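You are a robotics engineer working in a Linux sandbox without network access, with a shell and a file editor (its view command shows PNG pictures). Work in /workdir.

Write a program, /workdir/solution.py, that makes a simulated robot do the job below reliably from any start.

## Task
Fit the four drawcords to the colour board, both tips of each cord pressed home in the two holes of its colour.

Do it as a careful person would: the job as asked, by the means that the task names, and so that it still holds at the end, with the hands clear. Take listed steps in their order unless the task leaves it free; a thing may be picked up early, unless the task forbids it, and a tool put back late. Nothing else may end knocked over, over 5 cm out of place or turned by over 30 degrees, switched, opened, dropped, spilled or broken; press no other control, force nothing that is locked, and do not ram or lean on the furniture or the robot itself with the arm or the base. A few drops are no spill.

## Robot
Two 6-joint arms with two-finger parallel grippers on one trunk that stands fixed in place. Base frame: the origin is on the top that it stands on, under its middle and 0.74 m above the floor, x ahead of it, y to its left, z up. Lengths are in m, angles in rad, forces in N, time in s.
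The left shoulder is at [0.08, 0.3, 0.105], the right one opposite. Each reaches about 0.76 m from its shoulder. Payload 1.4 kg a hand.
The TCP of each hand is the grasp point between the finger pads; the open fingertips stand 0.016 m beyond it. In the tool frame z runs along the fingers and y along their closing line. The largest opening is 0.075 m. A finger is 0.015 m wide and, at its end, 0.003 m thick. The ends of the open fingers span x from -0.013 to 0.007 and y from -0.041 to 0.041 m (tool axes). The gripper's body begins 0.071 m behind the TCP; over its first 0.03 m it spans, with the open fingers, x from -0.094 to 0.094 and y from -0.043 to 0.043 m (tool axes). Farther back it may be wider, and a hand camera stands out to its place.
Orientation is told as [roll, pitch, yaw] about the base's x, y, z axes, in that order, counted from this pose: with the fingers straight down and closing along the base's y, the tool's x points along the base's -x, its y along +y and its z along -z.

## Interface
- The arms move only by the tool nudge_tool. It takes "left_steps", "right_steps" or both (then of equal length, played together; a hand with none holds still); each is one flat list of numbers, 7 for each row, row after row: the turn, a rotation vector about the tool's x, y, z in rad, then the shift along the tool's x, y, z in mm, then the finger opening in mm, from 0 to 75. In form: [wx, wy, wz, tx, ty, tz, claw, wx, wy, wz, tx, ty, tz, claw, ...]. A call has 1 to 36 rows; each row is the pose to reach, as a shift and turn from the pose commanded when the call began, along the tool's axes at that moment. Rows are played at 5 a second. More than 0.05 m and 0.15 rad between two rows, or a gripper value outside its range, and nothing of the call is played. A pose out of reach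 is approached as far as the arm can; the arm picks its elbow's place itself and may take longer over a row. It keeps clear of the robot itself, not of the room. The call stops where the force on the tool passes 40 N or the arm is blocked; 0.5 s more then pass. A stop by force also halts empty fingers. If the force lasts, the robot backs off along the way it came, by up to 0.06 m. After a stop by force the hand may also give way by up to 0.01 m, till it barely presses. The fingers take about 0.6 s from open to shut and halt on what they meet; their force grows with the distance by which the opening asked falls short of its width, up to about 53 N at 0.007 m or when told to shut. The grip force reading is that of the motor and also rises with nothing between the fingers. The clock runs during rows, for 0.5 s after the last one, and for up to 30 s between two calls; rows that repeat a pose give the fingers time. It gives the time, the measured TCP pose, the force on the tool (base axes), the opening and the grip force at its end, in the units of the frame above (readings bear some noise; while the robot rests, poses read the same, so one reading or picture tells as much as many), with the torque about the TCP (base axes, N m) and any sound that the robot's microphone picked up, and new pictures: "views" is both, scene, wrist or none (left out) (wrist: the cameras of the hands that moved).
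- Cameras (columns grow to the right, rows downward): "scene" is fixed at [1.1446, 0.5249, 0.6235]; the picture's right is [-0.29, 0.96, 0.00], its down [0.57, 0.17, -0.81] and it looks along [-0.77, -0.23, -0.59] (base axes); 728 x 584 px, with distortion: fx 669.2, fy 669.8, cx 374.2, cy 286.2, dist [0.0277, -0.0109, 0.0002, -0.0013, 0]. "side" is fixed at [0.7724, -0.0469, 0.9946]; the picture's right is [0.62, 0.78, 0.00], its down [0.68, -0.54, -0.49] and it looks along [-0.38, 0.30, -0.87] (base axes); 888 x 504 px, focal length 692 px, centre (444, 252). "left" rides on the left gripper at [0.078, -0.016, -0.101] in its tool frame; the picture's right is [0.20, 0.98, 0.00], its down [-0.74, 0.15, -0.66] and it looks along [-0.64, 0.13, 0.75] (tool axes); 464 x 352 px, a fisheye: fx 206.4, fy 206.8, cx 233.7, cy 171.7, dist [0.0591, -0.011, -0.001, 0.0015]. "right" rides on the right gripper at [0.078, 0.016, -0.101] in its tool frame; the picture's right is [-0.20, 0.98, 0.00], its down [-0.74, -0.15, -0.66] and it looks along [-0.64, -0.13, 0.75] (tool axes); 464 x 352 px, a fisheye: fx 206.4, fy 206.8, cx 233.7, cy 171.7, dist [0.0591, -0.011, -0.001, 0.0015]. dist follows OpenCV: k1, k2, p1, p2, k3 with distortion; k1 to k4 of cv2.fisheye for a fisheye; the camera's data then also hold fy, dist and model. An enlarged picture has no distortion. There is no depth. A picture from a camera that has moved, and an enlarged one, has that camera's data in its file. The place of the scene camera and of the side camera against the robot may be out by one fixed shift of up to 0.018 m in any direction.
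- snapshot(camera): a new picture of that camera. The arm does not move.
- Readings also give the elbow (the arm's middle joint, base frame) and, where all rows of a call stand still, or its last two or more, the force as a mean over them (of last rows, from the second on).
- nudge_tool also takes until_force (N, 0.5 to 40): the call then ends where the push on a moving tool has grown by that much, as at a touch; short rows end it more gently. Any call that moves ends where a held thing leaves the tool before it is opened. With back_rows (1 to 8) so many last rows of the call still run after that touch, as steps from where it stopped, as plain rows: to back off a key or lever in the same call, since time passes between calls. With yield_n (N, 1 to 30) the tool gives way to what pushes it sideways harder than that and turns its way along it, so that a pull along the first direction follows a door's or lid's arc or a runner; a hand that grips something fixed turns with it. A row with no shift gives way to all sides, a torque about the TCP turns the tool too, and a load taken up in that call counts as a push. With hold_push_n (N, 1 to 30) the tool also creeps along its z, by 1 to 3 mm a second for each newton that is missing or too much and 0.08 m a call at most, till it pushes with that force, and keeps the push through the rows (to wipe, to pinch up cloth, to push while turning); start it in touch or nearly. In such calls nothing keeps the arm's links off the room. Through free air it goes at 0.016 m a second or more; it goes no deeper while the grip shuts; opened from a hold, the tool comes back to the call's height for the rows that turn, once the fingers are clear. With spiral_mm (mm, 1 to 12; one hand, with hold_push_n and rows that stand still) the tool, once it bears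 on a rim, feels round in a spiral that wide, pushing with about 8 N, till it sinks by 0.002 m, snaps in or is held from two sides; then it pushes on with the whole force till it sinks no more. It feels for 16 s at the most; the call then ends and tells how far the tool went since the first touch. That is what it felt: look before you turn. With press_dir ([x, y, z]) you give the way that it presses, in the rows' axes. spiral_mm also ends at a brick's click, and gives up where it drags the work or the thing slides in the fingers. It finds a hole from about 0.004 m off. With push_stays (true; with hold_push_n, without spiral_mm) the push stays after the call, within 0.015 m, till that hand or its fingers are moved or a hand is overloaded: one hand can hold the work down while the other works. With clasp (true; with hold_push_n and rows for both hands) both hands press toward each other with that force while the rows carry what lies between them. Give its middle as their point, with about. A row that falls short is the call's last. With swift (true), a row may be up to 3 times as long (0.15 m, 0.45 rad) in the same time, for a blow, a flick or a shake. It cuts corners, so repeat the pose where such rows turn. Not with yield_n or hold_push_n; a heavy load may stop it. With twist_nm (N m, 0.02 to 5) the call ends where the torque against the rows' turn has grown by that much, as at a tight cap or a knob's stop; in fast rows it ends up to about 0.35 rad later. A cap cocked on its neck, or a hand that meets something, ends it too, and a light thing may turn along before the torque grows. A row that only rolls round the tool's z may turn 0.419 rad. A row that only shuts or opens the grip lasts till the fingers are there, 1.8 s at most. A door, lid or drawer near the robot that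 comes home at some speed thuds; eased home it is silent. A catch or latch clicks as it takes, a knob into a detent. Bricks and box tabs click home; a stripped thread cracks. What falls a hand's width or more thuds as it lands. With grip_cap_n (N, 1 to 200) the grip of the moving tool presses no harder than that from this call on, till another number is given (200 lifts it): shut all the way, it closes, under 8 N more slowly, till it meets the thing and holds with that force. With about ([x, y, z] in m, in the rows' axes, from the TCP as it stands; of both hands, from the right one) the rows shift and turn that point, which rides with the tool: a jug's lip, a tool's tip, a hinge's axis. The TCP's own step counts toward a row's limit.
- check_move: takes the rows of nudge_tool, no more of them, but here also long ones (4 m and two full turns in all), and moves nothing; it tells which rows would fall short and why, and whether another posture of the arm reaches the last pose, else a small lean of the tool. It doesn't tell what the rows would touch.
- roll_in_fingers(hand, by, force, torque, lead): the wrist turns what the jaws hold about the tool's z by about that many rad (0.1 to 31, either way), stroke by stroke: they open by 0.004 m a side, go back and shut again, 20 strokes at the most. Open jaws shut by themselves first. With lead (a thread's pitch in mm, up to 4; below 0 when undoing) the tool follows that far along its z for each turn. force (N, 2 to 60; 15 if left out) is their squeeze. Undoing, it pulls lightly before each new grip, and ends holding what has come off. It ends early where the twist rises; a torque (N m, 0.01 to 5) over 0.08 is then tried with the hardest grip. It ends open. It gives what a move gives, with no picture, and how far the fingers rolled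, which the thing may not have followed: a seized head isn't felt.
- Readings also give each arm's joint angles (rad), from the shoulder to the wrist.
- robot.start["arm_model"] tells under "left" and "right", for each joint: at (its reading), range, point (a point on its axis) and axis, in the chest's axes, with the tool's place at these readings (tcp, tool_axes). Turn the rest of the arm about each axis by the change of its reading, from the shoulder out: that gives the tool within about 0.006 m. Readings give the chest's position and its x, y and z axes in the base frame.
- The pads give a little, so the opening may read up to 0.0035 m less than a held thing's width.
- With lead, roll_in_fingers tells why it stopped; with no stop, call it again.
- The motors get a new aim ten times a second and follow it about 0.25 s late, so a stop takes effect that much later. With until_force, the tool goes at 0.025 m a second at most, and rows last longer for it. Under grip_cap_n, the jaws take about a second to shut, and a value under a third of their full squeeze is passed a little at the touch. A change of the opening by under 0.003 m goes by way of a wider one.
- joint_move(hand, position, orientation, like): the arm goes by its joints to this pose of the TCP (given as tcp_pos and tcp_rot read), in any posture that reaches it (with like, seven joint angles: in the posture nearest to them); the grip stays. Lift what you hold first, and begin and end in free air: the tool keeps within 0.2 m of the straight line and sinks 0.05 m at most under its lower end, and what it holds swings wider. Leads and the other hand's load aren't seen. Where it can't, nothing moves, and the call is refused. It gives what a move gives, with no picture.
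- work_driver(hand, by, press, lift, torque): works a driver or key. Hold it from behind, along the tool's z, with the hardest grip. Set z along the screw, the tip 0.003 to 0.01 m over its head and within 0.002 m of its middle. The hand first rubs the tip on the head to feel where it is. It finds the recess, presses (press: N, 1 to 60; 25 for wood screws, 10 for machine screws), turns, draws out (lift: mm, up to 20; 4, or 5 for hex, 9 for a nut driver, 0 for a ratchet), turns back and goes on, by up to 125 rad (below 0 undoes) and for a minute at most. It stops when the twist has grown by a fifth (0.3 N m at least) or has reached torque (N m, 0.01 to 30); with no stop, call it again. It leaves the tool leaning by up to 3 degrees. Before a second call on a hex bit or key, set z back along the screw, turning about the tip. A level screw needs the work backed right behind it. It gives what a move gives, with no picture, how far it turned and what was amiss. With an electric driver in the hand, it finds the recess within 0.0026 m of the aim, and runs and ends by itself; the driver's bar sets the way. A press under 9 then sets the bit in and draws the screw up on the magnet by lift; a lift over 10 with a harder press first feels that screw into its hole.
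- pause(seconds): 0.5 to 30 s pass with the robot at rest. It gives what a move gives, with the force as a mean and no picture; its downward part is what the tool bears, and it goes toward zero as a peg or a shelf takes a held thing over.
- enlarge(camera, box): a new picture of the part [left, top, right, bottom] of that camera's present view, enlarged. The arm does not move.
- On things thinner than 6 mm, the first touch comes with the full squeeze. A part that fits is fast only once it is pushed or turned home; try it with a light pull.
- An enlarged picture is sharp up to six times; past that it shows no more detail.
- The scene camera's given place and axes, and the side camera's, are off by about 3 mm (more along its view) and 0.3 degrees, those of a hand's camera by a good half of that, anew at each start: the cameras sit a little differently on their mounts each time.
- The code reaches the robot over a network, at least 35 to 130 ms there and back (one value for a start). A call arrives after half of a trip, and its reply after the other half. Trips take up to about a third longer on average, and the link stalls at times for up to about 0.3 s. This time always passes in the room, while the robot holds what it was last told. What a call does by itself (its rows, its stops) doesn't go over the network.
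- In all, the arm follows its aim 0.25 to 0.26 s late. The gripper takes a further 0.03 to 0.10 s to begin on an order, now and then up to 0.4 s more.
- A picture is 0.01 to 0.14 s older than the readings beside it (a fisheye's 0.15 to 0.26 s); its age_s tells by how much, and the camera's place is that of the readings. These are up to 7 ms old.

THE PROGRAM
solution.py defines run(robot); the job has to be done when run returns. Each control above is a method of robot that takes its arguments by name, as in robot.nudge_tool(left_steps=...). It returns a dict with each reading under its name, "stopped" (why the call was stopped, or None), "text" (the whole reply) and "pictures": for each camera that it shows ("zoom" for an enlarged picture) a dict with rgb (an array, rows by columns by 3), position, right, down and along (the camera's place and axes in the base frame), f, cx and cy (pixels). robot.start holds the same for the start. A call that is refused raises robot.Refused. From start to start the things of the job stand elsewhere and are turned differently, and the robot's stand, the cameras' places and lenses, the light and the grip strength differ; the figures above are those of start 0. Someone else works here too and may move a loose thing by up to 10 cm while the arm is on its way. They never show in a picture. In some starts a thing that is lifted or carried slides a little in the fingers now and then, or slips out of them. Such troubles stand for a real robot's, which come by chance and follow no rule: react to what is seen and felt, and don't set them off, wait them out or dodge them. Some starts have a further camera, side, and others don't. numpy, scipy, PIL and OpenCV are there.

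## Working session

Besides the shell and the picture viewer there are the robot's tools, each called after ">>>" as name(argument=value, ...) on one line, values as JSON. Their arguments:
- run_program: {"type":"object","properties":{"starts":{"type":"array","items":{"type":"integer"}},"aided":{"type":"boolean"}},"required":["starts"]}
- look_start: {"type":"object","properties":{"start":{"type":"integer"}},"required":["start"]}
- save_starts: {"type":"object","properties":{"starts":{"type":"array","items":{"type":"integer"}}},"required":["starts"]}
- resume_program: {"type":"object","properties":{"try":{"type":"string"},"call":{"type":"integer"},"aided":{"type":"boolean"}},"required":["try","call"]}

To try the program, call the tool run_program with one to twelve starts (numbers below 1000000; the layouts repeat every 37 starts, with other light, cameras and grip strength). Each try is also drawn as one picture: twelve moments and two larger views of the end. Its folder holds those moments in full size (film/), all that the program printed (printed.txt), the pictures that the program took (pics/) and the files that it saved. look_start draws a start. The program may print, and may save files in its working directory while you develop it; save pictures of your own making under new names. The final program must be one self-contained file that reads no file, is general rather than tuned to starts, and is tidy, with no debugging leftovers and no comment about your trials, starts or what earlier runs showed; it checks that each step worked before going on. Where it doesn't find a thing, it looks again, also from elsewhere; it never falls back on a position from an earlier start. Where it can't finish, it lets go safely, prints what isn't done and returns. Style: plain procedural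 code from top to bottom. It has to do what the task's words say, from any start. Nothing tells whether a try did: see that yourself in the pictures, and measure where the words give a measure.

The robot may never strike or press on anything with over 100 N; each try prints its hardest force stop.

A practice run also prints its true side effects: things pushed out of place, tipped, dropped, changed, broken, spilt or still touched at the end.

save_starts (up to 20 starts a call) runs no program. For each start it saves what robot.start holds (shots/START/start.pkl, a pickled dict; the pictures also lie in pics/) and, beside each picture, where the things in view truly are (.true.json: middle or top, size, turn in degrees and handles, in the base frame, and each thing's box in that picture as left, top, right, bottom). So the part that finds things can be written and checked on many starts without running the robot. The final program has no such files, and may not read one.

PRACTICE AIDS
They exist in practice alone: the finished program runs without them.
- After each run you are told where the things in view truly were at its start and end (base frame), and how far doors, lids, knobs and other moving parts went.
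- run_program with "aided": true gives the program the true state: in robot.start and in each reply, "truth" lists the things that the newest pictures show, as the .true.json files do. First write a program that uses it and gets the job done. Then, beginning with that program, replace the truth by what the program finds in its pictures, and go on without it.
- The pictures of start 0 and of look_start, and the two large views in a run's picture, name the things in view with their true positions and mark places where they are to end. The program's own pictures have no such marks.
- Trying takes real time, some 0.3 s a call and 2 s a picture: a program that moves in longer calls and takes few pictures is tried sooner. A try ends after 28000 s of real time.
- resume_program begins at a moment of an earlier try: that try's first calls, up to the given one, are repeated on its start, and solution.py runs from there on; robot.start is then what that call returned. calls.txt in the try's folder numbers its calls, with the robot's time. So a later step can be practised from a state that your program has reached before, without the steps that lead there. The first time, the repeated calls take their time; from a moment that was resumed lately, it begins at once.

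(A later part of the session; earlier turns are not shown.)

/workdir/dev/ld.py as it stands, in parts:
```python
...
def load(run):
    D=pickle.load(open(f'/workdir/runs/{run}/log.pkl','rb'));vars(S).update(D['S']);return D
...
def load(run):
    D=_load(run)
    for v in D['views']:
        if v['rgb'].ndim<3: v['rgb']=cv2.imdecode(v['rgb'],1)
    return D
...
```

```bash
cd /workdir; cmp solution.py dev/final_042.py && echo "solution unchanged"; python - <<'E'
import glob, json, os
from PIL import Image, ImageDraw
import numpy as np
ds = [d for d in sorted(glob.glob('runs/043_start*')) if glob.glob(d+'/film/*.png')]
def crop(d,f,n,rad):
    im=Image.open(f).convert('RGB')
    js=sorted(glob.glob(d+'/pics/*scene.json'))[0]
    c=json.load(open(js))
    p=np.array([.437,.341,.05])-np.array(c['position'])
    z=p@np.array(c['along']); u=c['cx']+c['f']*(p@np.array(c['right']))/z; v=c['cy']+c['f']*(p@np.array(c['down']))/z
    w,h=Image.open(js.replace('.json','.png')).size
    s=min(640/w,400/h); ox=(640-w*s)/2; oy=(400-h*s)/2
    r=rad*c['f']/z*s
    return im.crop((int(ox+u*s-r),int(oy+v*s-r),int(ox+u*s+r),int(oy+v*s+r))).resize((n,n),Image.LANCZOS)
W=Image.new('RGB',(6*260,2*260))
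for i,d in enumerate(ds):
    cr=crop(d,sorted(glob.glob(d+'/film/*.png'))[-1],260,.135)
    ImageDraw.Draw(cr).text((4,4),d[-4:],fill=(0,0,0)); W.paste(cr,((i%6)*260,(i//6)*260))
W.save('viz/end043.png')
d='runs/043_start1027'
fs=sorted(glob.glob(d+'/pics/*_left.png'),key=lambda f:int(os.path.basename(f).split('_')[0]))
print(len(fs)); fs=fs[11::2]; cols=13; w=146; h=110
W=Image.new('RGB',(cols*w,((len(fs)+cols-1)//cols)*h))
for i,f in enumerate(fs):
    im=Image.open(f).convert('RGB').crop((102,40,362,237)).resize((w,h),Image.LANCZOS)
    dr=ImageDraw.Draw(im); dr.rectangle((0,0,28,12),fill=(0,0,0)); dr.text((2,1),os.path.basename(f).split('_')[0],fill=(255,255,0))
    W.paste(im,((i%cols)*w,(i//cols)*h))
W.save('viz/s1027.png'); print(W.size)
E
```

```text
solution unchanged
220
(1898, 990)
```

View /workdir/viz/end043.png

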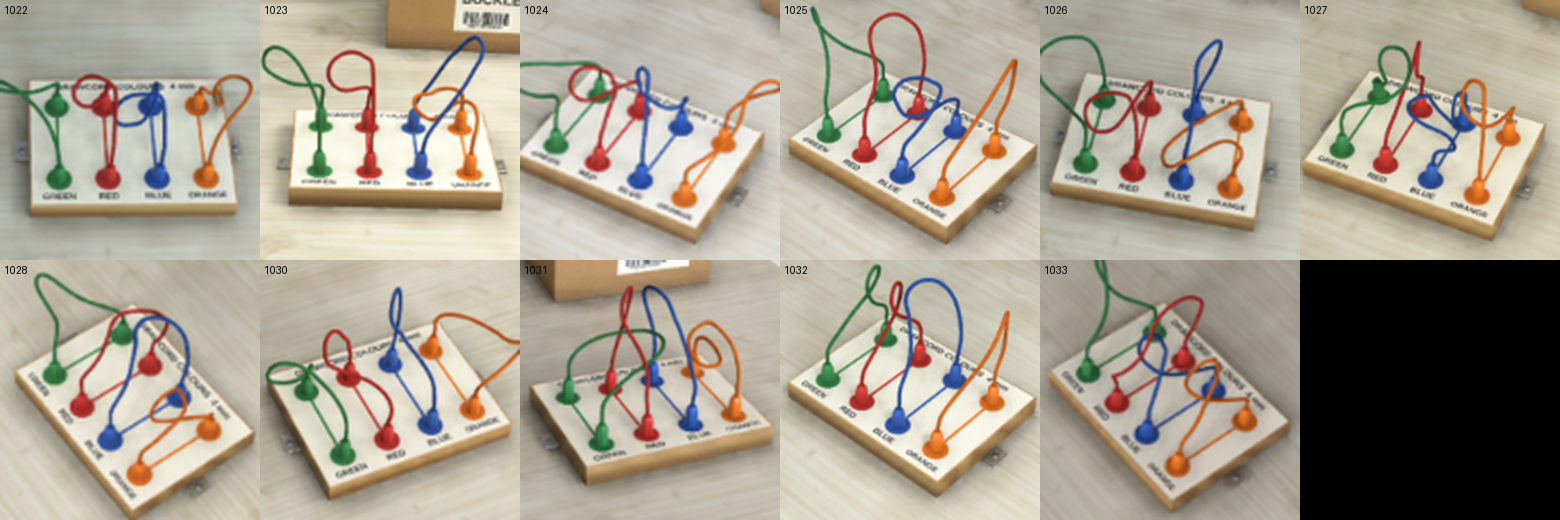

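View /workdir/viz/s1027.png

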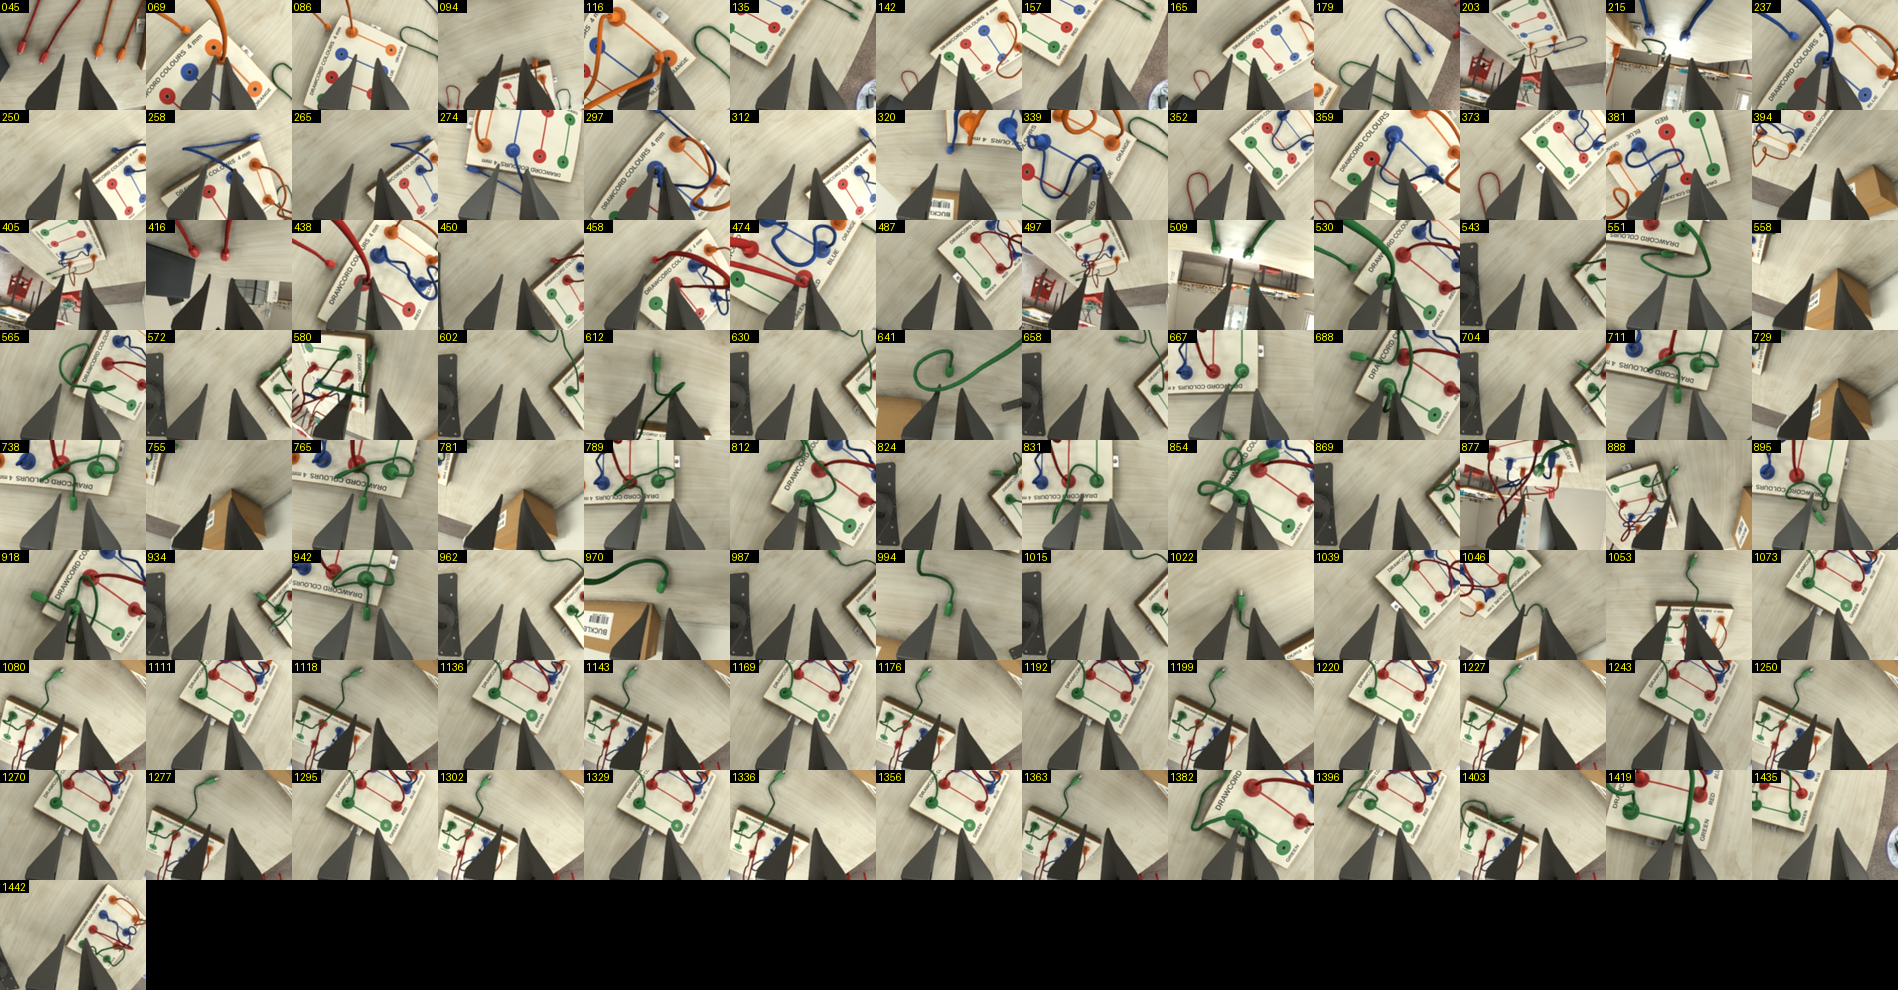

